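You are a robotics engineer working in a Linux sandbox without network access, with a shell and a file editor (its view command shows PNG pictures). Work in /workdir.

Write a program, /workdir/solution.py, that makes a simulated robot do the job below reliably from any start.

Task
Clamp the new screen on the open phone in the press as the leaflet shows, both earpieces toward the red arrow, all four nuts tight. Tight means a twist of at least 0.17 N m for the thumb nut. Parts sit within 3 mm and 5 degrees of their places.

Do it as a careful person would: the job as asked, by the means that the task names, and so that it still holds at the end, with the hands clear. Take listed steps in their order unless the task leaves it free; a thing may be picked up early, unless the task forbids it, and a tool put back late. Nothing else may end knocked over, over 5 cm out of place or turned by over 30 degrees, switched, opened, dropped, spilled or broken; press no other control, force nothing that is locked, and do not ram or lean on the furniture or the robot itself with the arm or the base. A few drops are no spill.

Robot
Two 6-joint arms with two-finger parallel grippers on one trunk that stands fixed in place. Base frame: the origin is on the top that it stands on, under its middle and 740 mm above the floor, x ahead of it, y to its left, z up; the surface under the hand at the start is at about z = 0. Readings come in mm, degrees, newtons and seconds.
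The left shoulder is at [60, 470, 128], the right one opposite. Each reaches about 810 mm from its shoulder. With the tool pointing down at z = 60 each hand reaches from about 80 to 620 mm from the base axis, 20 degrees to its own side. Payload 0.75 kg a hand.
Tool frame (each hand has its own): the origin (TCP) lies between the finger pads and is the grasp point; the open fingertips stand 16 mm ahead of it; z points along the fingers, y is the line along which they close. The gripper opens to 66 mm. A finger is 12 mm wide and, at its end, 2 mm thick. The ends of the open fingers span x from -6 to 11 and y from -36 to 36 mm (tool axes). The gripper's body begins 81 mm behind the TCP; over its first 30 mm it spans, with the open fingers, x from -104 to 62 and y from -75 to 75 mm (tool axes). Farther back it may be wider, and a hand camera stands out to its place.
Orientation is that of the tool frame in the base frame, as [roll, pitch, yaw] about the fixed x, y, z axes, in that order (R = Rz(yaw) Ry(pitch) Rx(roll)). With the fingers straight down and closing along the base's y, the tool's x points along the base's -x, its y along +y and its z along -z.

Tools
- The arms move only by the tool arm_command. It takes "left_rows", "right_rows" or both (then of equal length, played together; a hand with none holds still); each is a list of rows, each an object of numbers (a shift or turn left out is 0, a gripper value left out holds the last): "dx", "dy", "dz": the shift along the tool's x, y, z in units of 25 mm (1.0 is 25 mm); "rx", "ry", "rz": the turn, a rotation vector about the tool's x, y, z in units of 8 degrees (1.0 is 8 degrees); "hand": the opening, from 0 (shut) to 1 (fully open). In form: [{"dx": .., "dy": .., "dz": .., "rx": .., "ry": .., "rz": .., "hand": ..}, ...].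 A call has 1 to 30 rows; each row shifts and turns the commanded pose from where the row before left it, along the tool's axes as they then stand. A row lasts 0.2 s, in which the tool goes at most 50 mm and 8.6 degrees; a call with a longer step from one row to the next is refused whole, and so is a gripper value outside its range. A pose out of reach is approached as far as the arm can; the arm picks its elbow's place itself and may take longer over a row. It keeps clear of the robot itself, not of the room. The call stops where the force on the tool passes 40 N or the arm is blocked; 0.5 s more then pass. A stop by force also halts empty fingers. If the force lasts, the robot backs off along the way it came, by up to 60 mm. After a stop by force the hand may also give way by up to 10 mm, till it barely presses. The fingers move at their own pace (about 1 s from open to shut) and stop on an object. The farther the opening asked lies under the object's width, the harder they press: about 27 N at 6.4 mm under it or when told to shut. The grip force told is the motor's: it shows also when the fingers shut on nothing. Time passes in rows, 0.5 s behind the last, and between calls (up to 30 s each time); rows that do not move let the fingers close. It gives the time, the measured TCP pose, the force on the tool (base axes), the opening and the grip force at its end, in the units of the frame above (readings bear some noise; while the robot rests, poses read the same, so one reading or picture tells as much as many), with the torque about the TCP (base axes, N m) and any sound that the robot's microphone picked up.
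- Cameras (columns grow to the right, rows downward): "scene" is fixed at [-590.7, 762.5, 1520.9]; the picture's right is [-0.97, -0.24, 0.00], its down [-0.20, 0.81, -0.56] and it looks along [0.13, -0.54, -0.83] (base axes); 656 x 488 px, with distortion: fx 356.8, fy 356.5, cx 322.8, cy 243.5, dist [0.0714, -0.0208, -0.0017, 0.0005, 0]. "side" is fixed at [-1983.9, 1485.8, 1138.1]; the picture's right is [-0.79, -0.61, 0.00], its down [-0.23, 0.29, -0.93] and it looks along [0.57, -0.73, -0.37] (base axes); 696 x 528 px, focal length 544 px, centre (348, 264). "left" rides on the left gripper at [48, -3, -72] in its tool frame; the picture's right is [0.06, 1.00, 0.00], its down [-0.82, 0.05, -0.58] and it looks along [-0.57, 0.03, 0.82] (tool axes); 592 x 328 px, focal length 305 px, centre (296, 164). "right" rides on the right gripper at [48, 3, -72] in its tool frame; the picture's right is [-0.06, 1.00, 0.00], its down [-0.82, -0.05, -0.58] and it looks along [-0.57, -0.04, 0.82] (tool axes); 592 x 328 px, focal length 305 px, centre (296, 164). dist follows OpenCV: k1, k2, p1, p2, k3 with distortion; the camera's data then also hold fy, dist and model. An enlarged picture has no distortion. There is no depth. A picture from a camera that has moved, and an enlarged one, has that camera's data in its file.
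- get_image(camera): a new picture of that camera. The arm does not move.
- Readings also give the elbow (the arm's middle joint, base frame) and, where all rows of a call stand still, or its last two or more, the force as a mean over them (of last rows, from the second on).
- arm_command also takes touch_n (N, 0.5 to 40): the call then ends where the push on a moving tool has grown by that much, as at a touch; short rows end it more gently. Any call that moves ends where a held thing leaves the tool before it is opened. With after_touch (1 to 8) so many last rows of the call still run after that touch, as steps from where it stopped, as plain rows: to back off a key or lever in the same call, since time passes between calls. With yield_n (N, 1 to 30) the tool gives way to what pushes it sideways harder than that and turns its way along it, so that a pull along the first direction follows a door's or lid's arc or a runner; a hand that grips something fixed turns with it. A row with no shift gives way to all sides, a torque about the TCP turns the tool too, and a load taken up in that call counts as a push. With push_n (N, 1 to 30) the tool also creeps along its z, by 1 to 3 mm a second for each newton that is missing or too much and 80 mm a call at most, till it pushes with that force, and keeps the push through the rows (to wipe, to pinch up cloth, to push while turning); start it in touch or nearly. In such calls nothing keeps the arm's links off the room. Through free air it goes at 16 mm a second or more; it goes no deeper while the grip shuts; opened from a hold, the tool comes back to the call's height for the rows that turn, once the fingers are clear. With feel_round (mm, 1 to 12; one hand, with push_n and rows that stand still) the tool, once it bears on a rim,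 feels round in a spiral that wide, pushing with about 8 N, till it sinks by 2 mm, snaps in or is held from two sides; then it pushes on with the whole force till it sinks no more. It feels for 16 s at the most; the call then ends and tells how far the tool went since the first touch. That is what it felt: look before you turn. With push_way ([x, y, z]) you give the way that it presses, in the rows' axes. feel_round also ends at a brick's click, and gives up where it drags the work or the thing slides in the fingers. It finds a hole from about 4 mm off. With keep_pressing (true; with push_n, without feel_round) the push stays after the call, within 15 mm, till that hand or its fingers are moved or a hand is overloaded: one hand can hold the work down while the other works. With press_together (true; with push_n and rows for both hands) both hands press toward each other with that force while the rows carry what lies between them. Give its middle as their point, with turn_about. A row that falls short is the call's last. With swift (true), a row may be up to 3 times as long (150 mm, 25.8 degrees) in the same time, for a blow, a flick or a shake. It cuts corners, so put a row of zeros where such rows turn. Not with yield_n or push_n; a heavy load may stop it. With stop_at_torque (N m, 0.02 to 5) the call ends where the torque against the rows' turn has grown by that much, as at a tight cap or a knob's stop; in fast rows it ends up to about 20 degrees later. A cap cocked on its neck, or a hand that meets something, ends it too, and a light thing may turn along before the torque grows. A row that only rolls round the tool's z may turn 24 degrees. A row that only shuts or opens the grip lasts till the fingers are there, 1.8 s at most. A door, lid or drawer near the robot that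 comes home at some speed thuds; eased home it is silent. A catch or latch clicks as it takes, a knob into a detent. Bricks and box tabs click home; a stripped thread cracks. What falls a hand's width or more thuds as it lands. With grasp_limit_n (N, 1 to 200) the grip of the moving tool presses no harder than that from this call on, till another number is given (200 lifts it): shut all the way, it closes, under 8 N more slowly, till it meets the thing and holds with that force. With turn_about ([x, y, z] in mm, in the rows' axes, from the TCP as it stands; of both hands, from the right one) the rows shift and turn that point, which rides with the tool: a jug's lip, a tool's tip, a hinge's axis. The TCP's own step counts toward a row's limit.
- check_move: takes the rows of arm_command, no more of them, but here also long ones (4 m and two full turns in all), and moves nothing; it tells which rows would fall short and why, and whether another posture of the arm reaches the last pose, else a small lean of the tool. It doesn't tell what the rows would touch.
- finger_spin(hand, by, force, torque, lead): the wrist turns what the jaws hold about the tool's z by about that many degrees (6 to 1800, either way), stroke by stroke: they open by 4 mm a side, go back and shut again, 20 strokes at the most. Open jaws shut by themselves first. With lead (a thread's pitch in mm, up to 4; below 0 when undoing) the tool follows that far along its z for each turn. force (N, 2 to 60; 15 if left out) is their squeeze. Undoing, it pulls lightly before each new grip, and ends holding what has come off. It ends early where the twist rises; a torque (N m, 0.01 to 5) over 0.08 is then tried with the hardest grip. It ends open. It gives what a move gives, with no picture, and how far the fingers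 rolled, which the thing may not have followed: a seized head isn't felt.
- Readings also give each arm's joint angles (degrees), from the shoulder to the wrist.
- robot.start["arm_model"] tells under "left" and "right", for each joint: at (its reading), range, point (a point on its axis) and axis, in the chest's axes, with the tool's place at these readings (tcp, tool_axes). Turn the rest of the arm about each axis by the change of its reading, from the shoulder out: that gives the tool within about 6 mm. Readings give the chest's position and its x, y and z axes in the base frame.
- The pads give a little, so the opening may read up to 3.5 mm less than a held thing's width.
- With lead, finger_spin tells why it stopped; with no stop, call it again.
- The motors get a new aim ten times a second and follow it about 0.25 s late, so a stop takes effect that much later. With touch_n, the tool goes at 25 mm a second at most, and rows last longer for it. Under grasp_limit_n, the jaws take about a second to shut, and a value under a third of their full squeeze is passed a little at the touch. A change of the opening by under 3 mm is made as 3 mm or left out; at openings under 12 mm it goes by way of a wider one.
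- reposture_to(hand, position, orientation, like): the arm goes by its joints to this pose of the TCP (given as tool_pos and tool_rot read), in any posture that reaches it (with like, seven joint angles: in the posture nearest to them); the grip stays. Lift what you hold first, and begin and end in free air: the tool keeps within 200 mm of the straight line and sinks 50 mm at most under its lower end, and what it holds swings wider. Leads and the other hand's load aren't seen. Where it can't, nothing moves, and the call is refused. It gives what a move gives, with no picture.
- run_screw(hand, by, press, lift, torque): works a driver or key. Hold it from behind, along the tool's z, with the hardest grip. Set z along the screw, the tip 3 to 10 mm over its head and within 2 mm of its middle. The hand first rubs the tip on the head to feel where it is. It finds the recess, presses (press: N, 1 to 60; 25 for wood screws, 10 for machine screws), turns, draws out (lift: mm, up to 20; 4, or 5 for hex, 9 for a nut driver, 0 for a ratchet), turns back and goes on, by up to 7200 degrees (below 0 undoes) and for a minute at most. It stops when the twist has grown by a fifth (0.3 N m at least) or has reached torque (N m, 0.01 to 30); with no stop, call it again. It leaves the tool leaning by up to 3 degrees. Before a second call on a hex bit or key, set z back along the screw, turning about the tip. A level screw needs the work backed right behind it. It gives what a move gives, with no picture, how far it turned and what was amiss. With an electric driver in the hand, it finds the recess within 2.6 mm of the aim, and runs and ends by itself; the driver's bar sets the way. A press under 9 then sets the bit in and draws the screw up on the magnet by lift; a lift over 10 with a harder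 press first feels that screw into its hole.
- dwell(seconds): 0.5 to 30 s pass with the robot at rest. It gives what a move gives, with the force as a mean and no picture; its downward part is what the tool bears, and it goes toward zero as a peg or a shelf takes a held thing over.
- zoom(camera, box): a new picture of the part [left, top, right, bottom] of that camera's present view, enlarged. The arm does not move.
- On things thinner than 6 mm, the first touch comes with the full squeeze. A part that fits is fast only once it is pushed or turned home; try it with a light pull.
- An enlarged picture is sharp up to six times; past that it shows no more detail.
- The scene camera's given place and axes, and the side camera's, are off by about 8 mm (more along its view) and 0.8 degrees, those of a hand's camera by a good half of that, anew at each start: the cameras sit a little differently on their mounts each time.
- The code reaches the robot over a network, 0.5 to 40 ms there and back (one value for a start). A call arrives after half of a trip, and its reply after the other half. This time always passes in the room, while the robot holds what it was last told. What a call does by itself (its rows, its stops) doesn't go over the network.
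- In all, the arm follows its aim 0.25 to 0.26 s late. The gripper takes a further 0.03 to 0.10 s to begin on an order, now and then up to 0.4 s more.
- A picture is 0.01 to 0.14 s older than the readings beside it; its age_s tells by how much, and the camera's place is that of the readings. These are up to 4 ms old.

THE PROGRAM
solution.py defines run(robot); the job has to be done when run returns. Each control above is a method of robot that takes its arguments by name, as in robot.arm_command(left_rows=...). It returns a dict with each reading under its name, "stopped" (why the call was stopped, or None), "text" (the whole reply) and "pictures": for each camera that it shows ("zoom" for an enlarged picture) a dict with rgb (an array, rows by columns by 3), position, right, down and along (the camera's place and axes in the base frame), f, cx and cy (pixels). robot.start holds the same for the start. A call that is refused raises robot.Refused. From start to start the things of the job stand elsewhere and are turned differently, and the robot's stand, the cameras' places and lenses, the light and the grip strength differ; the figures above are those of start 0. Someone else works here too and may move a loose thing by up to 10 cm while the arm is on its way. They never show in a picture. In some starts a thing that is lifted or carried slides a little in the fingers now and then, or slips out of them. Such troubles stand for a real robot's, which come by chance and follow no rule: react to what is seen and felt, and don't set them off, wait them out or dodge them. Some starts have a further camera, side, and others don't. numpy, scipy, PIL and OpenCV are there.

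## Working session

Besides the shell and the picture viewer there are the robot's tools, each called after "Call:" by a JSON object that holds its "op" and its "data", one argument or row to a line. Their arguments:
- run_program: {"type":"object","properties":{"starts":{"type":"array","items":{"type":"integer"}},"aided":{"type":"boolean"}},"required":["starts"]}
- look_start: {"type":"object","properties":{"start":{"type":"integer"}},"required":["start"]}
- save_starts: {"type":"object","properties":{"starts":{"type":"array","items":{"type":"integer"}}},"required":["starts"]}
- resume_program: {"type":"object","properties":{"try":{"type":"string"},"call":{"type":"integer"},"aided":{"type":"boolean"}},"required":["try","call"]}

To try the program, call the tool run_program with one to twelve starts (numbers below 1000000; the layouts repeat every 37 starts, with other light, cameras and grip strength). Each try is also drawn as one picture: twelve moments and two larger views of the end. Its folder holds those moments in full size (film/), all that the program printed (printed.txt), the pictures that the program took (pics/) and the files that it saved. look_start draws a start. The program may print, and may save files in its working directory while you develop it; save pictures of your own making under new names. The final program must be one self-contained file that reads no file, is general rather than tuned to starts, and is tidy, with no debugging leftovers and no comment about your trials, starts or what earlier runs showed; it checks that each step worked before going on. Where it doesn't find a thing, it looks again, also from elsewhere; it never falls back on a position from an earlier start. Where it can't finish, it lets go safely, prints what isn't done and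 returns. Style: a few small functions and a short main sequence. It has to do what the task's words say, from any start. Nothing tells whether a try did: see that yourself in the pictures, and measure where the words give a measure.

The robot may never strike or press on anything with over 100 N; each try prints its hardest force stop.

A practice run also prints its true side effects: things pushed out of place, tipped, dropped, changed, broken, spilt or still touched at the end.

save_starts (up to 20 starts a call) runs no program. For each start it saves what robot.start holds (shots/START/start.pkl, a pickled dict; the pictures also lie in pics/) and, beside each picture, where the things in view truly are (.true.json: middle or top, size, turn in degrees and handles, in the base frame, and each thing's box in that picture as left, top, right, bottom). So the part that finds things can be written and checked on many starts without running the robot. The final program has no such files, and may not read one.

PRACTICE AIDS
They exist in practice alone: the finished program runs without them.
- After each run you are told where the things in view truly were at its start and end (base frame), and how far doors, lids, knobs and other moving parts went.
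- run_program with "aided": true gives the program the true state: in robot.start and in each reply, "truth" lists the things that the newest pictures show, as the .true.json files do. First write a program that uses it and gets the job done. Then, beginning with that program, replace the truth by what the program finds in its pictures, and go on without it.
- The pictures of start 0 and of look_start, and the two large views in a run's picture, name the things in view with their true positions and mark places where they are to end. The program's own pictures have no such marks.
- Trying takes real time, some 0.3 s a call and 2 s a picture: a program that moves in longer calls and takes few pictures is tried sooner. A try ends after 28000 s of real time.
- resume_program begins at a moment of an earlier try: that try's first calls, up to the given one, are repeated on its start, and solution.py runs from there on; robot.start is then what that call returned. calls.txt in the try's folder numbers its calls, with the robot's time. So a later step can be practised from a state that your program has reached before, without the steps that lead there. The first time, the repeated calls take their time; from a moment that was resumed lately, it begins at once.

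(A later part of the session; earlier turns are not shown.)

```bash
cd /workdir/dev; cat src/10_geometry.py src/11_debug.py src/15_shapes.py src/16_parts.py src/20_edges.py
```

```text
"""Clamp a new screen on an open phone in the screen press.

Units are mm and degrees; a pose is a 4 x 4 matrix.  The pose of a thing is
that of the middle of its top face, with x along its length and z up.
"""
import collections
import contextlib
import functools
import itertools

import cv2
import numpy as np
from scipy.ndimage import gaussian_filter1d
from scipy.optimize import least_squares
from scipy.spatial.transform import Rotation

inv = np.linalg.inv
norm = np.linalg.norm


class Trouble(Exception):
    """A step did not work out."""


# ---------------------------------------------------------------- geometry

def pose(xyz=(0, 0, 0), turn=(0, 0, 0)):
    """The pose with this position and this rotation vector."""
    result = np.eye(4)
    result[:3, :3] = cv2.Rodrigues(np.radians(np.asarray(turn, float)))[0]
    result[:3, 3] = xyz
    return result


def flat(x=0, y=0, z=0, yaw=0):
    return pose((x, y, z), (0, 0, yaw))


def twist(frame):
    """Position and rotation vector of a pose, as six numbers."""
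    return np.r_[frame[:3, 3], Rotation.from_matrix(frame[:3, :3]).as_rotvec(degrees=True)]


def apply(frame, points):
    return points @ frame[:3, :3].T + frame[:3, 3]


def raised(frame, height):
    return flat(z=height) @ frame


def yaw_of(frame):
    return np.degrees(np.arctan2(frame[1, 0], frame[0, 0]))


def lean_of(frame):
    return np.degrees(np.arccos(np.clip(frame[2, 2], -1, 1)))


def apart(a, b):
    """Horizontal distance between two poses."""
    return norm(a[:2, 3] - b[:2, 3])


def on_axis(axis, frame):
    """A pose, set straight and centred on the z axis of another."""
    local = inv(axis) @ frame
    return axis @ flat(z=local[2, 3], yaw=yaw_of(local))


def unit(vectors):
    return vectors / (norm(vectors, axis=-1, keepdims=True) + 1e-12)


def about(axis, degrees):
    """Rotation matrices about one coordinate axis, for any array of angles."""
    angle = np.radians(degrees)
    i, j = (axis + 1) % 3, (axis + 2) % 3
    result = np.zeros(np.shape(angle) + (3, 3))
    result[..., axis, axis] = 1
    result[..., i, i] = result[..., j, j] = np.cos(angle)
    result[..., j, i] = np.sin(angle)
    result[..., i, j] = -np.sin(angle)
    return result


class Linkage:
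    """Forward and inverse kinematics of one arm; both take arrays of cases."""

    def __init__(self, model, chest):
        shoulder, elbow, wrist = np.array(model['point'])[[1, 3, 5]]
        rise = elbow - shoulder
        self.shoulder = shoulder + chest
        self.upper, self.fore, self.hand = norm(rise), norm(wrist - elbow), norm(model['tcp'] - wrist)
        ahead = rise[:2] @ unit((wrist - shoulder)[:2])
        self.crank = np.degrees(np.arctan2(ahead, rise[2])) - model['at'][1]
        self.limits = np.delete(model['range'], 2, 0).T

    def forward(self, q):
        waist = about(2, q[..., 0])
        upper = waist @ about(1, q[..., 1] + self.crank)
        fore = waist @ about(1, q[..., 1] + q[..., 2] - 90)
        tool = fore @ about(0, q[..., 3]) @ about(1, q[..., 4]) @ about(0, q[..., 5]) @ about(1, 90)
        result = np.zeros(q.shape[:-1] + (4, 4))
        result[..., :3, :3], result[..., 3, 3] = tool, 1
        result[..., :3, 3] = (self.shoulder + self.upper * upper[..., 2]
                              + self.fore * fore[..., 0] + self.hand * tool[..., 2])
        return result

    def inverse(self, tool):
        x, y, z = np.moveaxis(tool[..., :3, 3] - self.hand * tool[..., :3, 2] - self.shoulder, -1, 0)
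        cosine = (x * x + y * y + z * z - self.upper ** 2 - self.fore ** 2) / (2 * self.upper * self.fore)
        bend = np.arccos(np.clip(cosine, -1, 1))
        slope = (np.arctan2(np.hypot(x, y), z)
                 - np.arctan2(self.fore * np.sin(bend), self.upper + self.fore * np.cos(bend)))
        waist = np.arctan2(y, x)
        fore = about(2, np.degrees(waist)) @ about(1, np.degrees(slope + bend) - 90)
        m = fore.swapaxes(-1, -2) @ tool[..., :3, :3] @ about(1, -90)
        q = np.stack([waist, slope, bend, np.arctan2(m[..., 1, 0], -m[..., 2, 0]),
                      np.arccos(np.clip(m[..., 0, 0], -1, 1)), np.arctan2(m[..., 0, 1], m[..., 0, 2])], -1)
        return np.degrees(q) + [0, -self.crank, self.crank, 0, 0, 0]


import pickle, time
_OUT = []
def log(*a):
    if not _OUT: _OUT.append(open('out.txt', 'w')); np.set_printoptions(precision=2, suppress=True, linewidth=220)
    print(*a, file=_OUT[0], flush=True)
def tail(reply): return ' | '.join(l for l in reply['text'].split('\n') if not l.startswith(('left_', 'right_', 'chest', 'clock')))[:500]
DATA = []
def pack(v): return dict(side=v.arm.side, q=v.q, opening=v.opening, rgb=v.rgb.round().astype(np.uint8), f=v.f, cx=v.centre[0], cy=v.centre[1])
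KEEP = {}
def names(things): return [(o.kind.name, o.kind.size, o.kind.radius, o.pose) for o in things]


# ---------------------------------------------------------------- what the things look like
# A shape takes the eye's place in the thing's frame and gives the edges that show from there:
# rows of point, tangent, outward direction and colour step from inside to outside (zero: any).

GAMMA, FAINTEST_EDGE, EDGE_NOISE, SEARCH_REACH = 2.4, 2.5, .8, 60
ANY, DARK = np.zeros(3), np.ones(3) / 3
RED, GREEN, BLUE, YELLOW = np.array([[-1, .5, .5], [.5, -1, .5], [.7, 0, -.7], [-.5, -.5, 1]])
WOOD = np.array([-.7, 0, .7])
UP = np.array([0, 0, 1.])

PRESS_TOP, STUD_HEIGHT, PIN_HEIGHT = 18, 52.4, 32
HOLES = [(y, x) for y in (66.8, -66.8) for x in (14.5, -14.5)]
STUDS = [(y, x) for y in (38.3, -38.3) for x in (32.8, -32.8)]
SCREWS = [(y, x) for y in (90, -90) for x in (50, -50)]
ARROW = np.array([[80, -16, 1.5], [96, 0, 1.5], [80, 16, 1.5]])
FINGER_HULL = np.array([[x, y, z] for z, xs, ys in ((17, (-7, 9), (-.5, 3)), (-45, (-36, 28), (-1, 22)))
                        for x in xs for y in ys], float)


def edges(points, tangents, outward, tint):
    return np.hstack(np.broadcast_arrays(points, tangents, outward, tint))


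def line(a, b, count, outward=None, tint=ANY):
    a, b = np.array(a, float), np.array(b, float)
    points = a + (np.arange(count)[:, None] + 1) / (count + 1) * (b - a)
    return edges(points, unit(b - a), np.cross(unit(b - a), UP) if outward is None else outward, tint)


def arc(centre, radius, count, tint=ANY, start=0, sweep=360):
    turns = about(2, start + (np.arange(count) + .5) / count * sweep)
    return edges(centre + radius * turns[:, :, 0], turns[:, :, 1], turns[:, :, 0], tint)


def oblong(length, width, radius, pitch, tint=ANY):
    """A rectangle with round corners."""
    parts = []
    for quarter, (a, b) in enumerate([(length / 2, width / 2), (width / 2, length / 2)] * 2):
        turn = about(2, 90 * quarter)
        parts += [line(turn @ [a, radius - b, 0], turn @ [a, b - radius, 0], int(2 * (b - radius) / pitch), tint=tint),
                  arc(turn @ [a - radius, b - radius, 0], radius, int(radius / pitch + 1), tint, 90 * quarter, 90)]
    return np.vstack(parts)


def facing(rim, eye):
    """Which edges of a top face have their side wall turned to the eye."""
    return ((eye - rim[:, :3]) * rim[:, 6:9]).sum(1) > 0


def lowered(rim, depth):
    return rim - np.eye(12)[2] * depth


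PRESS_RIM = oblong(200, 120, 6.5, 4, DARK)
PRESS_MARKS = np.vstack([arc((*at, 0), 5.6, 14, DARK) for at in HOLES]
                        + [arc((*at, 1.1), 2.7, 8, -DARK) for at in SCREWS]
                        + [line(ARROW[i - 1], ARROW[i], 8, tint=RED) for i in range(3)])


def press_shape(eye):
    return np.vstack([PRESS_RIM[~facing(PRESS_RIM, eye)], PRESS_MARKS])


def finger_shape(opening):
    one = np.vstack([line((17.1, 12.2, -20), (9.7, -.4, 14), 14, [1, 0, 0], DARK),
                     line((7.5, 0, 16.4), (-1.8, 0, 16.4), 10, [0, -1, 0], DARK),
                     line((-1.8, 0, 16.4), (-9.8, 0, -30), 20, [0, -1, 0], DARK)]) + np.eye(12)[1] * opening / 2
    both = np.vstack([one, one * np.r_[[1, -1, 1] * 3, 1, 1, 1]])
    return lambda eye: both


def prism(rim, height):
    """The outline of a convex prism under a rim."""
    up = np.eye(12)[8]
    return lambda eye: np.vstack([rim[facing(rim, eye) != (eye[2] > 0)] + up,
                                  lowered(rim[facing(rim, eye) != (eye[2] < -height)], height) - up])


def flanks(eye, radius, top, bottom, count, tint):
    """The two lines along which a cylinder's wall turns out of sight."""
    angle = np.degrees(np.arctan2(eye[1], eye[0]) + np.arccos(min(radius / norm(eye[:2]), 1)) * np.array([1, -1]))
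    return np.vstack([line(radius * out + top * UP, radius * out + bottom * UP, count, out, tint)
                      for out in about(2, angle)[:, :, 0]])


def placed(shape, frame):
    """A shape as it stands in another frame."""
    def there(eye):
        points, tangents, outward, tints = np.split(shape(apply(inv(frame), eye)), 4, 1)
        return edges(apply(frame, points), tangents @ frame[:3, :3].T, outward @ frame[:3, :3].T, tints)
    return there


def patch(left, right, near, far, tint, pitch=4):
    """A rectangle printed on a top face."""
    return oblong(right - left, far - near, .5, pitch, tint) + np.r_[(left + right) / 2, (near + far) / 2, np.zeros(10)]


def face(*parts):
    """A shape that looks the same from everywhere above it."""
    rows = np.vstack(parts)
    return lambda eye: rows


def slab_shape(tint, width=57.4, marks=()):
    return face(oblong(121.5, width, 7, 3, tint), *marks)


PHONE_MARKS = [lowered(mark, -.2) for mark in (patch(-43.6, 22.9, -22.5, 8.3, -DARK), patch(48.7, 53.9, -10.2, 10.2, -DARK, 2),
                                               patch(-57.4, 57.4, -25.7, 25.7, DARK))]
SCREEN_MARKS = [patch(-54.5, 44.1, -25.5, 25.5, DARK, 3), patch(49.8, 53.4, -10.3, 10.3, DARK, 2)]
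BAR_TOP = face(oblong(89.6, 17.6, 2, 2, YELLOW), *[arc((x, 0, 0), 4, 14, DARK) for x in (32.8, -32.8)])
NUT_CORNERS = 12.54 * about(2, np.arange(12) * 30)[:, :, 0]
NUT_HEAD = prism(np.vstack([line(NUT_CORNERS[i - 1], NUT_CORNERS[i], 4, tint=DARK) for i in range(12)]), 10.4)
NUT_BORE, NUT_COLLAR = arc((0, 0, 0), 3.33, 16), arc((0, 0, -14), 7, 24)
PIN_FLAT = arc((0, 0, 0), 3.62, 16)


def nut_shape(eye):
    parts = [NUT_HEAD(eye)]
    slope = (eye[2] + 7) / norm(eye)
    if slope > .3:
        parts.append(NUT_BORE)
    if slope < -.3:
        parts += [NUT_COLLAR, lowered(NUT_BORE, 14)]
    if abs(slope) < .6:
        parts.append(flanks(eye, 12.3, 0, -10.4, 6, DARK))
    if abs(slope) <= .3:
        parts += [NUT_COLLAR[facing(NUT_COLLAR, eye) != (slope < 0)], flanks(eye, 7, -11.5, -14, 2, ANY)]
    return np.vstack(parts)


def pin_shape(length):
    """A pin that shows this far down from its top."""
    body = prism(arc((0, 0, 0), 5, 24), length - 2.2)
    return lambda eye: np.vstack([lowered(body(eye + 2.2 * UP), 2.2), PIN_FLAT,
                                  flanks(eye, 5, -2.2, -length, 14, ANY)])


LEAFLET_FOOT = face(line((-210, 0, 0), (210, 0, 0), 28, tint=-DARK),
                    line((210, 0, 0), (210, 30, 0), 12, tint=-DARK), line((-210, 30, 0), (-210, 0, 0), 12, tint=-DARK))


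# ---------------------------------------------------------------- fitting shapes to pictures

class View:
    """A picture of a hand camera, with the readings that it was taken at."""

    def __init__(self, arm, picture, scale=1):
        self.arm, self.q, self.opening, scale = arm, arm.q, arm.opening, min(scale, 1)
        self.rgb = cv2.resize(picture['rgb'].astype(np.float32), None, fx=scale, fy=scale, interpolation=cv2.INTER_AREA)
        self.f, self.centre = scale * picture['f'], scale * np.array([picture['cx'], picture['cy']])
        self.blockers = []  # things that may stand in front of what is looked for
        self.size = np.array(self.rgb.shape[1::-1])
        self.place()

    def place(self):
        """Set the camera's pose by the arm's present calibration, and mask the fingers."""
        self.tool = self.arm.tool_at(self.q)
        self.pose = self.tool @ self.arm.mount
        self.free = np.ones(self.rgb.shape[:2], np.uint8)
        for side in (1, -1):
            self.hide(apply(self.tool, (FINGER_HULL + [0, self.opening / 2, 0]) * [1, side, 1]))

    def hide(self, points):
        """Mask the convex body that these points span."""
        hull = cv2.convexHull(self.project(points).round().astype(np.int32))
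        cv2.fillConvexPoly(self.free, hull, 0)
        cv2.polylines(self.free, [hull], True, 0, 5)

    def project(self, points):
        local = (points - self.pose[:3, 3]) @ self.pose[:3, :3]
        return local[..., :2] / np.maximum(local[..., 2:], 5) * self.f + self.centre

    def shows(self, pixels):
        at = np.clip(pixels, 3, self.size - 4)
        return (at == pixels).all(-1) & (self.free[at[..., 1].astype(int), at[..., 0].astype(int)] > 0)


def sample(image, pixels):
    grid = (pixels - .5).astype(np.float32)
    return cv2.remap(image, grid[..., 0], grid[..., 1], cv2.INTER_LINEAR, borderMode=cv2.BORDER_REPLICATE)


def outline_in(view, shape, frame):
    """Where a shape's edges should show: points, pixels, outward normals and colour steps."""
    points, tangents, outward, tints = np.split(shape(apply(inv(frame), view.pose[:3, 3])), 4, 1)
    pixels, ahead, outside = (view.project(apply(frame, points + .1 * d)) for d in (0, tangents, outward))
    normals = unit(ahead - pixels)[:, ::-1] * [1, -1]
    normals *= np.sign(((outside - pixels) * normals).sum(1, keepdims=True))
    seen = view.shows(pixels)
    if view.blockers:
        places = apply(frame, points)
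        rays = places + np.arange(2, 70, 2.5)[:, None, None] * unit(view.pose[:3, 3] - places)
        seen &= np.min([thing.distance(rays) for thing in view.blockers], axis=(0, 1)) > .8
    return points[seen], pixels[seen], normals[seen], tints[seen]


def edge_strength(view, pixels, normals, tints, reach):
    """Colour profiles across the expected edges, and how well each step in them matches."""
    steps = np.arange(-reach, reach + .01, .5)
    across = pixels[:, None] + steps[:, None] * normals[:, None]
    along = normals[:, None, ::-1] * [1, -1]
    profile = sum(sample(view.rgb, across + k * along) for k in (-1.2, 0, 1.2)) / 3
    slope = gaussian_filter1d(profile, 1.6, axis=1, order=1, mode='nearest') * 2
    signed = (slope * tints[:, None]).sum(2)
    strength = np.where(tints.any(1, keepdims=True), signed, norm(slope, axis=2) / 1.7)
    return steps, profile, slope, strength / np.sqrt(profile.mean(2) / 100 + .2)


def find_edges(view, pixels, normals, tints, reach):
    """For each expected edge: how far along its normal it lies, and whether one was found."""
    steps, profile, slope, strength = edge_strength(view, pixels, normals, tints, reach + 2)
    peaks = (strength >= np.roll(strength, 1, 1)) & (strength >= np.roll(strength, -1, 1))
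    best = (np.sqrt(np.maximum(strength, 0)) * peaks * np.exp(-(steps / reach) ** 2)).argmax(1)
    each = np.arange(len(best))
    light = ((profile / 255) ** GAMMA * slope[each, best][:, None]).sum(2)  # blur is even only in linear light
    rise = gaussian_filter1d(light, 1.6, axis=1, order=1, mode='nearest')
    top = np.where(abs(np.arange(len(steps)) - best[:, None]) <= 2, rise, -np.inf).argmax(1).clip(1, len(steps) - 2)
    a, b, c = (rise[each, top + k] for k in (-1, 0, 1))
    shift = steps[top] + .5 * np.clip(.5 * (a - c) / np.minimum(a - 2 * b + c, -1e-9), -1, 1)
    return shift, strength[each, best] > FAINTEST_EDGE


def pixel_slopes(view, frame, points, pixels, normals):
    """How far each edge moves in the picture per mm or degree that its shape moves."""
    nudged = [view.project(apply(frame @ pose(d[:3], d[3:]), points)) for d in np.eye(6) * .01]
    return ((np.array(nudged) - pixels) * normals).sum(2).T * 100


class Fit:
    """A shape's pose fitted to its edges in some views.

    doubt is the spread of the guess along and about the shape's own axes;
    match is the share of the edges that were found where they belong, worst that share in the poorest view.
    """

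    def __init__(self, shape, guess, views, doubt, reaches=(6, 4, 2.5, 2), search=True):
        self.shape, self.views, self.pose, self.match, self.worst, self.count = shape, views, guess, 0, 0, 0
        self.information = prior = np.diag(1 / np.asarray(doubt, float) ** 2)
        if search:
            self.search(np.asarray(doubt))
        for reach in reaches:
            parts = [self.equations(view, reach) for view in views]
            rows = np.vstack(parts)
            if len(rows) < 12:
                return
            slopes, shifts, found = rows[:, :6], rows[:, 6], rows[:, 7]
            moved, step = twist(inv(guess) @ self.pose), np.zeros(6)
            for width in reach * np.array([.7, .5, .35, .25, .2]):
                weights = found / (1 + ((shifts - slopes @ step) / width) ** 2) ** 2 / (EDGE_NOISE * reach / 2) ** 2
                self.information = slopes.T @ (slopes * weights[:, None]) + prior
                step = np.linalg.solve(self.information, slopes.T @ (weights * shifts) - prior @ moved)
            self.pose = self.pose @ pose(step[:3], step[3:])
        hits = [part[:, 7] * (abs(part[:, 6] - part[:, :6] @ step) < .9) for part in parts if len(part)]
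        self.count, self.worst = sum(map(np.sum, hits)), min(map(np.mean, hits))
        self.match = self.count / len(rows)

    def equations(self, view, reach):
        points, pixels, normals, tints = outline_in(view, self.shape, self.pose)
        if not len(points):
            return np.zeros((0, 8))
        return np.c_[(pixel_slopes(view, self.pose, points, pixels, normals), *find_edges(view, pixels, normals, tints, reach))]

    def search(self, doubt):
        """Move to where the shape lies on the strongest edges, out of ever closer clouds of poses."""
        slopes, strengths = [], []
        for view in self.views:
            points, pixels, normals, tints = outline_in(view, self.shape, self.pose)
            if len(points):
                slopes.append(pixel_slopes(view, self.pose, points, pixels, normals))
                strengths.append(edge_strength(view, pixels, normals, tints, SEARCH_REACH)[3])
        if not slopes:
            return
        slopes, strengths = np.vstack(slopes), np.clip(np.vstack(strengths), 0, 3 * FAINTEST_EDGE)
        cloud = np.random.default_rng(0).normal(size=(6000, 6)) * doubt
        moves = np.vstack([np.zeros(6), cloud])
        for blur, closer in ((5, .3), (3, .1), (2, .04), (1.5, 0)):
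            at = np.clip(2 * (moves @ slopes.T + SEARCH_REACH) + .5, 0, 4 * SEARCH_REACH).astype(int)
            score = gaussian_filter1d(strengths, blur, axis=1)[np.arange(len(slopes)), at].mean(1)
            best = moves[np.argsort(.04 * ((moves / doubt) ** 2).sum(1) - score)[:30]]
            moves = np.vstack([best, np.repeat(best, 80, 0) + closer * cloud[:80 * len(best)]])
        self.pose = self.pose @ pose(best[0, :3], best[0, 3:])

    @property
    def merit(self):
        """The match, less where it rests on few edges."""
        return self.match * self.count / (self.count + 6)
```

```bash
cd /workdir/dev; cat ../runs/020_start16/out.txt | cut -c1-130 | tail -n +151 | awk 'NR%2==0 || !/^fine/' | head -60; cat ../runs/020_start16/printed.txt | head -30
```

```text
dwell   q6  -32.7 nut (-34.0, 69.0) sum 293 tq  0.09 op 23.8 [ 0.3 -0.  -1.1] late[217, -2, 48] 1752.9
open    q6  -32.7 nut (-34.0, 69.0) sum 293 tq  0.01 op 41.8 [ 0.4  0.  -1. ] late[217, -2, 48] 1754.5
dwell   q6  -32.8 nut (-34.0, 69.0) sum 293 tq  0.03 op 41.8 [ 0.3  0.1 -1. ] late[217, -2, 48] 1756.0
dwell   q6  -32.7 nut (-34.0, 69.0) sum 293 tq  0.04 op 41.8 [ 0.2 -0.1 -0.9] late[217, -2, 48] 1759.5
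dwell   q6  -32.7 nut (-34.0, 69.0) sum 293 tq  0.06 op 41.8 [-0.1 -0.3 -0.4] late[217, -2, 48] 1770.0
  refit thumb nut [ 0.2 -0.2 -0.1  0.3  0.2  0.1] z 76.0 lean 0 0.7 0.7 45
  nut [-0.08 -0.23  5.64] yaw 25.6 ray [ 11. -46.  77.]
   hover [-0.38 -0.19  0.36] lag [-0.07 -0.32  0.51  0.27 -0.44  0.05] bias [ 0.05  0.11 -0.6  -0.06  0.46 -0.13]
shut    q6 -153.5 nut (-34.0, 69.0) sum 173 tq -0.04 op 22.7 [ 0.2  0.7 -1. ] late[217, -2, 48] 1778.3
fine    q6 -146.8 nut (-35.0, 69.0) sum 178 tq  0.24 op 22.2 [ 0.1  1.  -0.8] late[217, -2, 48] 1779.7
away    q6 -147.1 nut (-36.0, 69.0) sum 177 tq -0.05 op 66.0 [-0.4  3.2 54.2] late[217, -2, 48] 1783.9
dwell   q6 -147.1 nut (-36.0, 69.0) sum 177 tq -0.04 op 66.0 [-0.1  5.  52.4] late[217, -2, 48] 1814.4
dwell   q6 -147.1 nut (-36.0, 69.0) sum 177 tq -0.02 op 66.0 [ 0.1  5.1 50.7] late[217, -2, 48] 1844.9
```

```bash
cd /workdir/dev; cat src/30_arm.py src/40_calibrate.py src/50_world.py
```

```text
# ---------------------------------------------------------------- moving an arm

DOWN = pose(turn=(0, 180, 0))
FULL_OPENING, STRAIGHTEST_ELBOW = 66, 27
DESCENT = np.array([1, 1, 1, 1, -1, 1])  # the side from which each joint runs up to an exact pose
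RUN_UP = DESCENT * [.45, .6, .6, .6, .6, .8]
FINEST_SCALE = 4.5  # pixels per mm


def tool_pose(readings, side):
    turn = Rotation.from_euler('xyz', readings[side + '_tool_rot'], degrees=True)
    return pose(readings[side + '_tool_pos'], turn.as_rotvec(degrees=True))


def camera_pose(picture):
    turn = Rotation.from_matrix(np.transpose([picture['right'], picture['down'], picture['along']]))
    return pose(picture['position'], turn.as_rotvec(degrees=True))


class Arm:
    """One arm.  Poses are true ones; q (measured) and aim (commanded) are the motors' angles."""

    def __init__(self, robot, side):
        start = robot.start
        self.robot, self.side = robot, side
        self.links = Linkage(start['arm_model'][side], np.array(start['chest position']))
        self.stated_mount = inv(tool_pose(start, side)) @ camera_pose(start['pictures'][side])
        self.mount, self.offsets, self.base = self.stated_mount, np.zeros(6), np.eye(4)
        self.read(start)
        self.aim = self.q
        self.bias = np.zeros(6)  # what the aim needs on top of sag and friction, as learned on the way
        self.load = self.hold = None  # the thing in the hand, and its pose in the tool's frame

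    def read(self, reply):
        self.reply = reply
        self.q = self.links.inverse(tool_pose(reply, self.side))
        self.opening = reply[self.side + '_opening']

    def heed(self, reply):
        """Take in the reply to a move; False if the move was cut short."""
        self.read(reply)
        if reply['stopped']:
            self.aim = self.q
            log('STOP', reply['stopped'][:90], self.tool[:3, 3], reply['clock'])
            if self.load and 'left the tool' in reply['stopped']:
                raise Trouble('the %s slipped out of the fingers' % self.load.kind.name)
        if 'sound' in reply['text'].lower(): log('SOUND', [l for l in reply['text'].split('\n') if 'sound' in l.lower()])
        return not reply['stopped'] and 'short' not in reply['text']

    def tool_at(self, q):
        return self.base @ self.links.forward(q + self.offsets)

    def joints_for(self, tool):
        return self.links.inverse(inv(self.base) @ tool) - self.offsets

    @property
    def tool(self):
        return self.tool_at(self.q)

    def reaches(self, tool):
        q = self.joints_for(tool)
        low, high = self.links.limits
        straight = np.minimum(q[..., 2], q[..., 2] + self.offsets[2]) < STRAIGHTEST_ELBOW
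        return ((q > low + 8) & (q < high - 8)).all(-1) & ~straight & (q[..., 4] > 15) & (abs(q[..., 3]) < 80)

    def aim_for(self, q, way):
        """The aim that brings the joints to q against their sag and friction, going this way."""
        lever = (2 * self.links.upper * np.sin(np.radians(q[1] + self.links.crank))
                 + 1.3 * self.links.fore * np.sin(np.radians(q[1] + q[2])))
        sag = np.array([0, -.1 - .00175 * lever, -.28, 0, -.1, .1])
        play = np.array([.14, .62 + .00085 * abs(lever), .5, .17, .22, .25])
        return q + sag + way * play

    def jump(self, aim):
        """Set the aim outright.  Over a short way this lands more exactly than rows do."""
        goal = self.links.forward(aim)
        turn = Rotation.from_matrix(goal[:3, :3]).as_euler('xyz', degrees=True)
        try:
            reply = self.robot.reposture_to(hand=self.side, position=goal[:3, 3].tolist(), orientation=turn.tolist(),
                                            like=list(self.reply[self.side + '_joint angles']))
        except self.robot.Refused as e:
            log('JUMP REFUSED', e)
            reply = self.robot.arm_command(**{self.side + '_rows': self.rows([aim])[:30]})
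        self.aim = aim
        self.heed(reply)

    def sync(self):
        """Stay, and make the aim known again after a call that moved it."""
        self.aim = self.q
        self.jump(self.aim_for(self.q, 0))

    def rows(self, aims):
        """The rows that lead through these aims."""
        fine = [self.aim]
        for aim in aims:
            step = twist(inv(self.links.forward(fine[-1])) @ self.links.forward(aim))
            fine += list(np.linspace(fine[-1], aim, 2 + int(max(norm(step[:3]) / 46, norm(step[3:]) / 8.2)))[1:])
        frames, self.aim = self.links.forward(np.array(fine)), fine[-1]
        steps = [twist(inv(a) @ b) / [25, 25, 25, 8, 8, 8] for a, b in zip(frames, frames[1:])]
        return [dict(zip(('dx', 'dy', 'dz', 'rx', 'ry', 'rz'), step.tolist())) for step in steps]

    def play(self, rows, **limits):
        """False if the robot stopped on the way."""
        for first in range(0, len(rows), 30):
            if not self.heed(self.robot.arm_command(**{self.side + '_rows': rows[first:first + 30]}, **limits)):
                if not self.reply['stopped']: log('SHORT', tail(self.reply))
                self.sync()
                return False
        return True

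    def roll(self, degrees, **limits):
        """Turn the last joint alone; False if the robot stopped on the way."""
        count = 1 + int(abs(degrees) / 23.9)
        self.aim = self.aim + degrees * np.eye(6)[5]
        return self.play([dict(rz=float(degrees) / count / 8)] * count, **limits)

    def follow(self, path, opening=None):
        """Take the joints through a list of angles; False if the robot stopped on the way."""
        aims, before, way = [], self.q, np.zeros(6)
        for q in path:
            way = np.where(abs(q - before) > .04, np.sign(q - before), way)
            aims.append(self.aim_for(q, way))
            before = q
        rows = self.rows(aims)
        if opening is not None:
            rows[0]['hand'] = min(opening / FULL_OPENING, 1)
        return self.play(rows)

    def rest(self):
        """Let the arm come to rest where it is, with no joint on the point of slipping."""
        self.follow([self.q])

    def set_fingers(self, opening):
        self.rest()
        self.play([dict(hand=min(opening / FULL_OPENING, 1))])

    def leaned(self, tool):
        """The pose, leaned outward as far as the arm needs to reach it."""
        axis = np.cross(unit((tool[:3, 3] - self.links.shoulder) * [1, 1, 0]), UP)
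        options = np.array([pose(turn=axis * lean) @ tool for lean in range(31)])
        options[:, :3, 3] = tool[:3, 3]
        return options[self.reaches(options).argmax()]

    def course(self, start, goal, pace=40):
        """The joints' angles from pose to pose, by pace mm a row, never lower than the straight way."""
        first, last = self.joints_for(start), self.joints_for(goal)
        count = 1 + int(max(norm(goal[:3, 3] - start[:3, 3]) / pace, abs(last - first).max() / 16))
        frames = self.tool_at(np.linspace(first, last, count + 1)[1:])
        line = np.linspace(start[:3, 3], goal[:3, 3], count + 1)[1:]
        if apart(start, goal) < 80:
            frames[:, :3, 3] = line
        else:
            frames[:, 2, 3] = np.maximum(frames[:, 2, 3], line[:, 2])
        return list(self.joints_for(frames))

    def glide(self, goal, pace=40, opening=None):
        return self.follow(self.course(self.tool, goal, pace), opening)

    def rise(self, height, pace=3):
        return self.glide(raised(self.tool, height), pace)

    def step(self, tool):
        """Make one exact move down to a pose; returns how far each joint is from there."""
        q = self.joints_for(tool)
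        self.jump(self.aim_for(q, DESCENT) + self.bias)
        self.read(self.robot.dwell(seconds=.5))
        return q - self.q

    def learn(self, lag):
        self.bias = np.clip(self.bias + lag, -.7, .7)

    def hover(self, goal, within, point=np.zeros(3)):
        """Come down on a pose in free air, until a point of the tool meets its place."""
        for attempt in range(7):
            self.jump(self.aim_for(self.joints_for(goal) - RUN_UP, -DESCENT))
            lag = self.step(goal)
            miss = apply(goal, point) - apply(self.tool, point)
            log('   hover', miss, 'lag', lag, 'bias', self.bias)
            if norm(miss[:2]) < within * (1 + attempt / 5) and abs(miss[2]) < 1.2:
                return
            self.learn(lag * (.5 if attempt else .9))
        if norm(miss[:2]) > 3 or abs(miss[2]) > 7:
            raise Trouble('the %s hand does not get to its place' % self.side)

    def sink(self, goal, stride=7):
        """Go straight down to a pose in steps; False if something is in the way."""
        height = self.tool[2, 3] - goal[2, 3]
        for left in np.linspace(height, 0, 2 + int(abs(height) / stride))[1:]:
            lag = self.step(raised(goal, left))
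            short = self.tool[2, 3] - goal[2, 3] - left
            log('   sink', round(left, 1), (raised(goal, left) - self.tool)[:3, 3], self.reply[self.side + '_contact_force'])
            if short > 5:
                return False
            if short < 2.2:
                self.learn(lag * [0, .3, .3, 0, .3, 0])
        if short > 2.2:
            self.step(raised(goal, -2.5))
        return self.tool[2, 3] - goal[2, 3] < 2.2

    def picture(self):
        self.rest()
        return View(self, self.robot.get_image(camera=self.side)['pictures'][self.side])

    def close_up(self, points):
        """An enlarged picture that shows these points."""
        self.rest()
        whole = View(self, self.robot.start['pictures'][self.side])
        pixels = np.clip(whole.project(points), 0, whole.size)
        half = whole.size / 2 * np.clip((np.ptp(pixels, axis=0) / whole.size).max(), 1 / 4, 1)
        middle = np.clip((pixels.min(0) + pixels.max(0)) / 2, half, whole.size - half)
        box = [int(round(edge)) for edge in np.r_[middle - half, middle + half]]
        picture = self.robot.zoom(camera=self.side, box=box)['pictures']['zoom']
        return View(self, picture, FINEST_SCALE * norm(points.mean(0) - whole.pose[:3, 3]) / picture['f'])


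# ---------------------------------------------------------------- calibration

def sight(shape, guess, view, doubt):
    """A shape's pose as one view's camera sees it, and the weights for errors against that."""
    rough = Fit(shape, guess, [view], doubt, (9, 6, 4))
    fit = Fit(shape, rough.pose, [view], np.array(doubt) * 3, (4, 2.5, 2), search=False)
    spread = inv(fit.information) + np.diag([.15, .15, .15, .04, .04, .04]) ** 2
    return fit, (view, inv(view.pose) @ fit.pose, np.linalg.cholesky(inv(spread)).T)


def sight_press(view, press):
    """The sighting of the press in a view, or None."""
    fit, sighting = sight(press_shape, press, view, (12, 12, 6, 2.5, 2.5, 3))
    return sighting if fit.match > .75 and fit.count > 70 else None


def sight_fingers(views):
    """The sighting of the open fingers, which stand still while the rest blurs in the views' mean."""
    first = views[0]
    light = np.mean([(view.rgb / 255) ** GAMMA for view in views], 0)
    mean = View(first.arm, dict(rgb=light ** (1 / GAMMA) * 255, f=first.f, cx=first.centre[0], cy=first.centre[1]))
    mean.free[:] = 1
    fit, sighting = sight(finger_shape(np.mean([view.opening for view in views])), mean.tool, mean, (6, 6, 6, .35, .35, .35))
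    return sighting if fit.match > .7 else None


def calibrate(press, sightings, fingers):
    """Fit the arms' joint offsets and camera mounts to their sightings; returns the press's pose."""
    arms = list(sightings)
    doubt = np.r_[30, 30, 10, [1.2, 1.2, 1.2, 4, 4, 4, 5, 5, 5, .5, .5, .5, 1, 1, 1, .5, .5] * len(arms)]

    def adopt(x):
        for arm, part in zip(arms, x[3:].reshape(-1, 17)):
            arm.offsets, arm.mount = part[:6], pose(part[6:9], part[9:12]) @ arm.stated_mount
            arm.base = pose(arm.links.shoulder + part[12:15], (*part[15:], 0)) @ pose(-arm.links.shoulder)
        return flat(*press[:2, 3] + x[:2], PRESS_TOP, yaw_of(press) + x[2])

    def errors(x):
        at, result = adopt(x), [x / doubt]
        for arm in arms:
            views, seen, weights = zip(*sightings[arm])
            misses = inv(arm.tool_at(np.array([view.q for view in views])) @ arm.mount @ np.array(seen)) @ at
            misses = np.c_[misses[:, :3, 3], Rotation.from_matrix(misses[:, :3, :3]).as_rotvec(degrees=True)]
            result.append((np.array(weights) @ misses[..., None]).ravel())
            if fingers.get(arm):
                result.append(fingers[arm][2] @ twist(inv(arm.mount @ fingers[arm][1])))
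        return np.concatenate(result)

    best = least_squares(errors, np.zeros(len(doubt)), x_scale=doubt)
    best = least_squares(errors, best.x, x_scale=doubt, loss='soft_l1', f_scale=2)
    log('calibration', best.x, 'cost', best.cost, len(best.fun))
    return adopt(best.x)


def vantage(arm, point, yaw, pitch, roll, distance):
    """The tool's pose with a point at a distance from the camera, in the free middle of its picture."""
    tool = flat(yaw=yaw) @ DOWN @ pose(turn=(roll, pitch, 0))
    return pose(point - apply(tool @ arm.mount, distance * unit(np.array([0, -.2, 1])))) @ tool


def bearing(arm, point):
    x, y = point[:2] - arm.links.shoulder[:2]
    return np.degrees(np.arctan2(y, x))


def calibration_poses(arm, press, count=9):
    """Poses that look at the press, as unlike each other as the arm can reach."""
    point = press[:3, 3]
    cases = np.array(list(itertools.product(range(-120, 121, 20), (-20, 0, 20), (-18, 0, 18), (175, 230))))
    poses = np.array([vantage(arm, point, bearing(arm, point) + yaw, *rest) for yaw, *rest in cases])
    x, y, z = poses[:, :3, 3].T
    good = arm.reaches(poses) & arm.reaches(raised(poses, 15)) & (z > 105) & (x < point[0] + 90) & (x > 165)
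    cases, poses = cases[good] / [40, 20, 18, 70], poses[good]
    chosen = [norm(cases - [0, 0, 0, 2.5], axis=1).argmin()]
    while len(chosen) < count:
        chosen.append(norm(cases[:, None] - cases[chosen], axis=2).min(1).argmax())
    return poses[sorted(chosen)]


# ---------------------------------------------------------------- things and the room they take

class Kind:
    """A kind of thing: its size, its looks, and how it is gripped."""

    def __init__(self, name, size, radius, shape=None, turns=(0, 180), hold=0, bite=0, count=1):
        self.name, self.size, self.radius, self.shape, self.count = name, np.array(size, float), radius, shape, count
        self.turns = np.array([flat(yaw=turn) for turn in turns])  # the turns that leave it the same
        self.hold, self.bite = hold, bite  # depth of the grip's middle, and how far the fingertips go past it

    def lying(self, roll=0, yaw=0):
        """The pose of one that is rolled over this far, with its middle at the origin."""
        return flat(yaw=yaw) @ pose(turn=(roll, 0, 0)) @ flat(z=self.size[2] / 2)


ROUND = range(0, 360, 30)
PIN = Kind('guide pin', (10, 10, 44), 5, pin_shape(42), ROUND, 12, 10, 4)
BED = Kind('bed', (121.5, 57.4, 8), 7, slab_shape(RED), hold=3, bite=3.8)
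PHONE = Kind('phone', (121.5, 57.4, 8), 7, slab_shape(BLUE, marks=PHONE_MARKS), [0], 3, 3.8)
SCREEN = Kind('screen', (121.5, 57.4, 3), 7, slab_shape(ANY, marks=SCREEN_MARKS), [0], 1.5, 3)
PAD = Kind('pad', (121.5, 57.4, 8), 7, slab_shape(GREEN), hold=3, bite=3.8)
PLATE = Kind('pressure plate', (121.5, 57.4, 8), 7, slab_shape(ANY), hold=3, bite=3.8)
BAR = Kind('clamp bar', (89.6, 17.6, 10), 2, BAR_TOP, hold=4, bite=4.5, count=2)
NUT = Kind('thumb nut', (25, 25, 14), 12.5, nut_shape, range(15, 360, 30), 4.5, 5.5, 4)
PARTS = [BED, PHONE, SCREEN, PAD, BAR, PLATE, NUT, PIN]
PRESS = Kind('press', (200, 120, PRESS_TOP), 6.5, press_shape, [0])
STUD = Kind('stud', (6, 6, STUD_HEIGHT), 3)
RACK = Kind('rack', (150, 80, 14), 4, face(oblong(150, 80, 4, 4, WOOD)))
TRAY = Kind('tray', (230, 220, 6), 4, face(oblong(230, 220, 4, 6, WOOD)))
LEAFLET = Kind('leaflet', (420, 328, 10), 0)
LEAFLET_SLOPE = pose(turn=(54, 0, 0)) @ flat(y=LEAFLET.size[1] / 2)  # from its foot to its middle
TRAY_RESTS = 14  # the parts lie on blocks of this height
RACK_HOLES = [(x, y, 34) for y in (20, -20) for x in (57, 19, -19, -57)]
TABLE = Kind('table', (4000, 4000, 100), 0)


class Thing:
    def __init__(self, kind, frame):
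        self.kind, self.pose, self.seated = kind, frame, False

    def distance(self, points):
        """How far points are outside the thing (below zero: inside)."""
        half, radius = self.kind.size / 2, self.kind.radius
        beyond = abs(apply(inv(self.pose), points) + half * UP) - half + [radius, radius, 0]
        beside = norm(np.maximum(beyond[..., :2], 0), axis=-1) + np.minimum(beyond[..., :2].max(-1), 0) - radius
        return np.hypot(np.maximum(beside, 0), np.maximum(beyond[..., 2], 0)) + np.minimum(np.maximum(beside, beyond[..., 2]), 0)

    @property
    def middle(self):
        return apply(self.pose, -self.kind.size[2] / 2 * UP)

    def points(self, margin=0):
        """Points on and in the box around the thing."""
        half = self.kind.size / 2
        return apply(self.pose, lattice(-half - margin, half + margin, 9) - half * UP)


def lattice(low, high, pitch):
    axes = [np.linspace(a, b, 2 + int((b - a) / pitch)) for a, b in zip(low, high)]
    return np.stack(np.meshgrid(*axes), -1).reshape(-1, 3)


def post(x, y, radius, height):
    return Thing(Kind('post', (2 * radius, 2 * radius, height), radius), flat(x, y, height))


TIP, PAD_MIDDLE = 16.4, 1.5
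FINGER_SECTIONS = np.array([[-81, -40, 35, 42], [-45, -24, 28, 24], [-20, -9, 18, 13], [TIP, -5, 9, 2.5]])  # z, x, x, thickness
FINGER = np.vstack([lattice((back, 0, z), (front, thickness, z), 6 if z > -40 else 16) for z in np.r_[TIP:-40:-5, -45:-82:-12]
                    for back, front, thickness in [[np.interp(z, *FINGER_SECTIONS[:, [0, k]].T) for k in (1, 2, 3)]]])
HAND = np.vstack([lattice((-108, -79, -111), (66, 79, -77), 18), lattice((32, -20, -77), (66, 20, -54), 18),
                  lattice((-45, -45, -240), (45, 45, -130), 30)])


def hand_points(opening):
    finger = FINGER + [0, opening / 2, 0]
    return np.vstack([finger, finger * [1, -1, 1], HAND])


def clearance(points, obstacles):
    """The least distance of points from the obstacles, up to 20 mm."""
    middle = points.mean(0)
    near = norm(points - middle, axis=1).max() + 20
    return min([thing.distance(points).min() for thing in obstacles if thing.distance(middle) < near] + [20])
```

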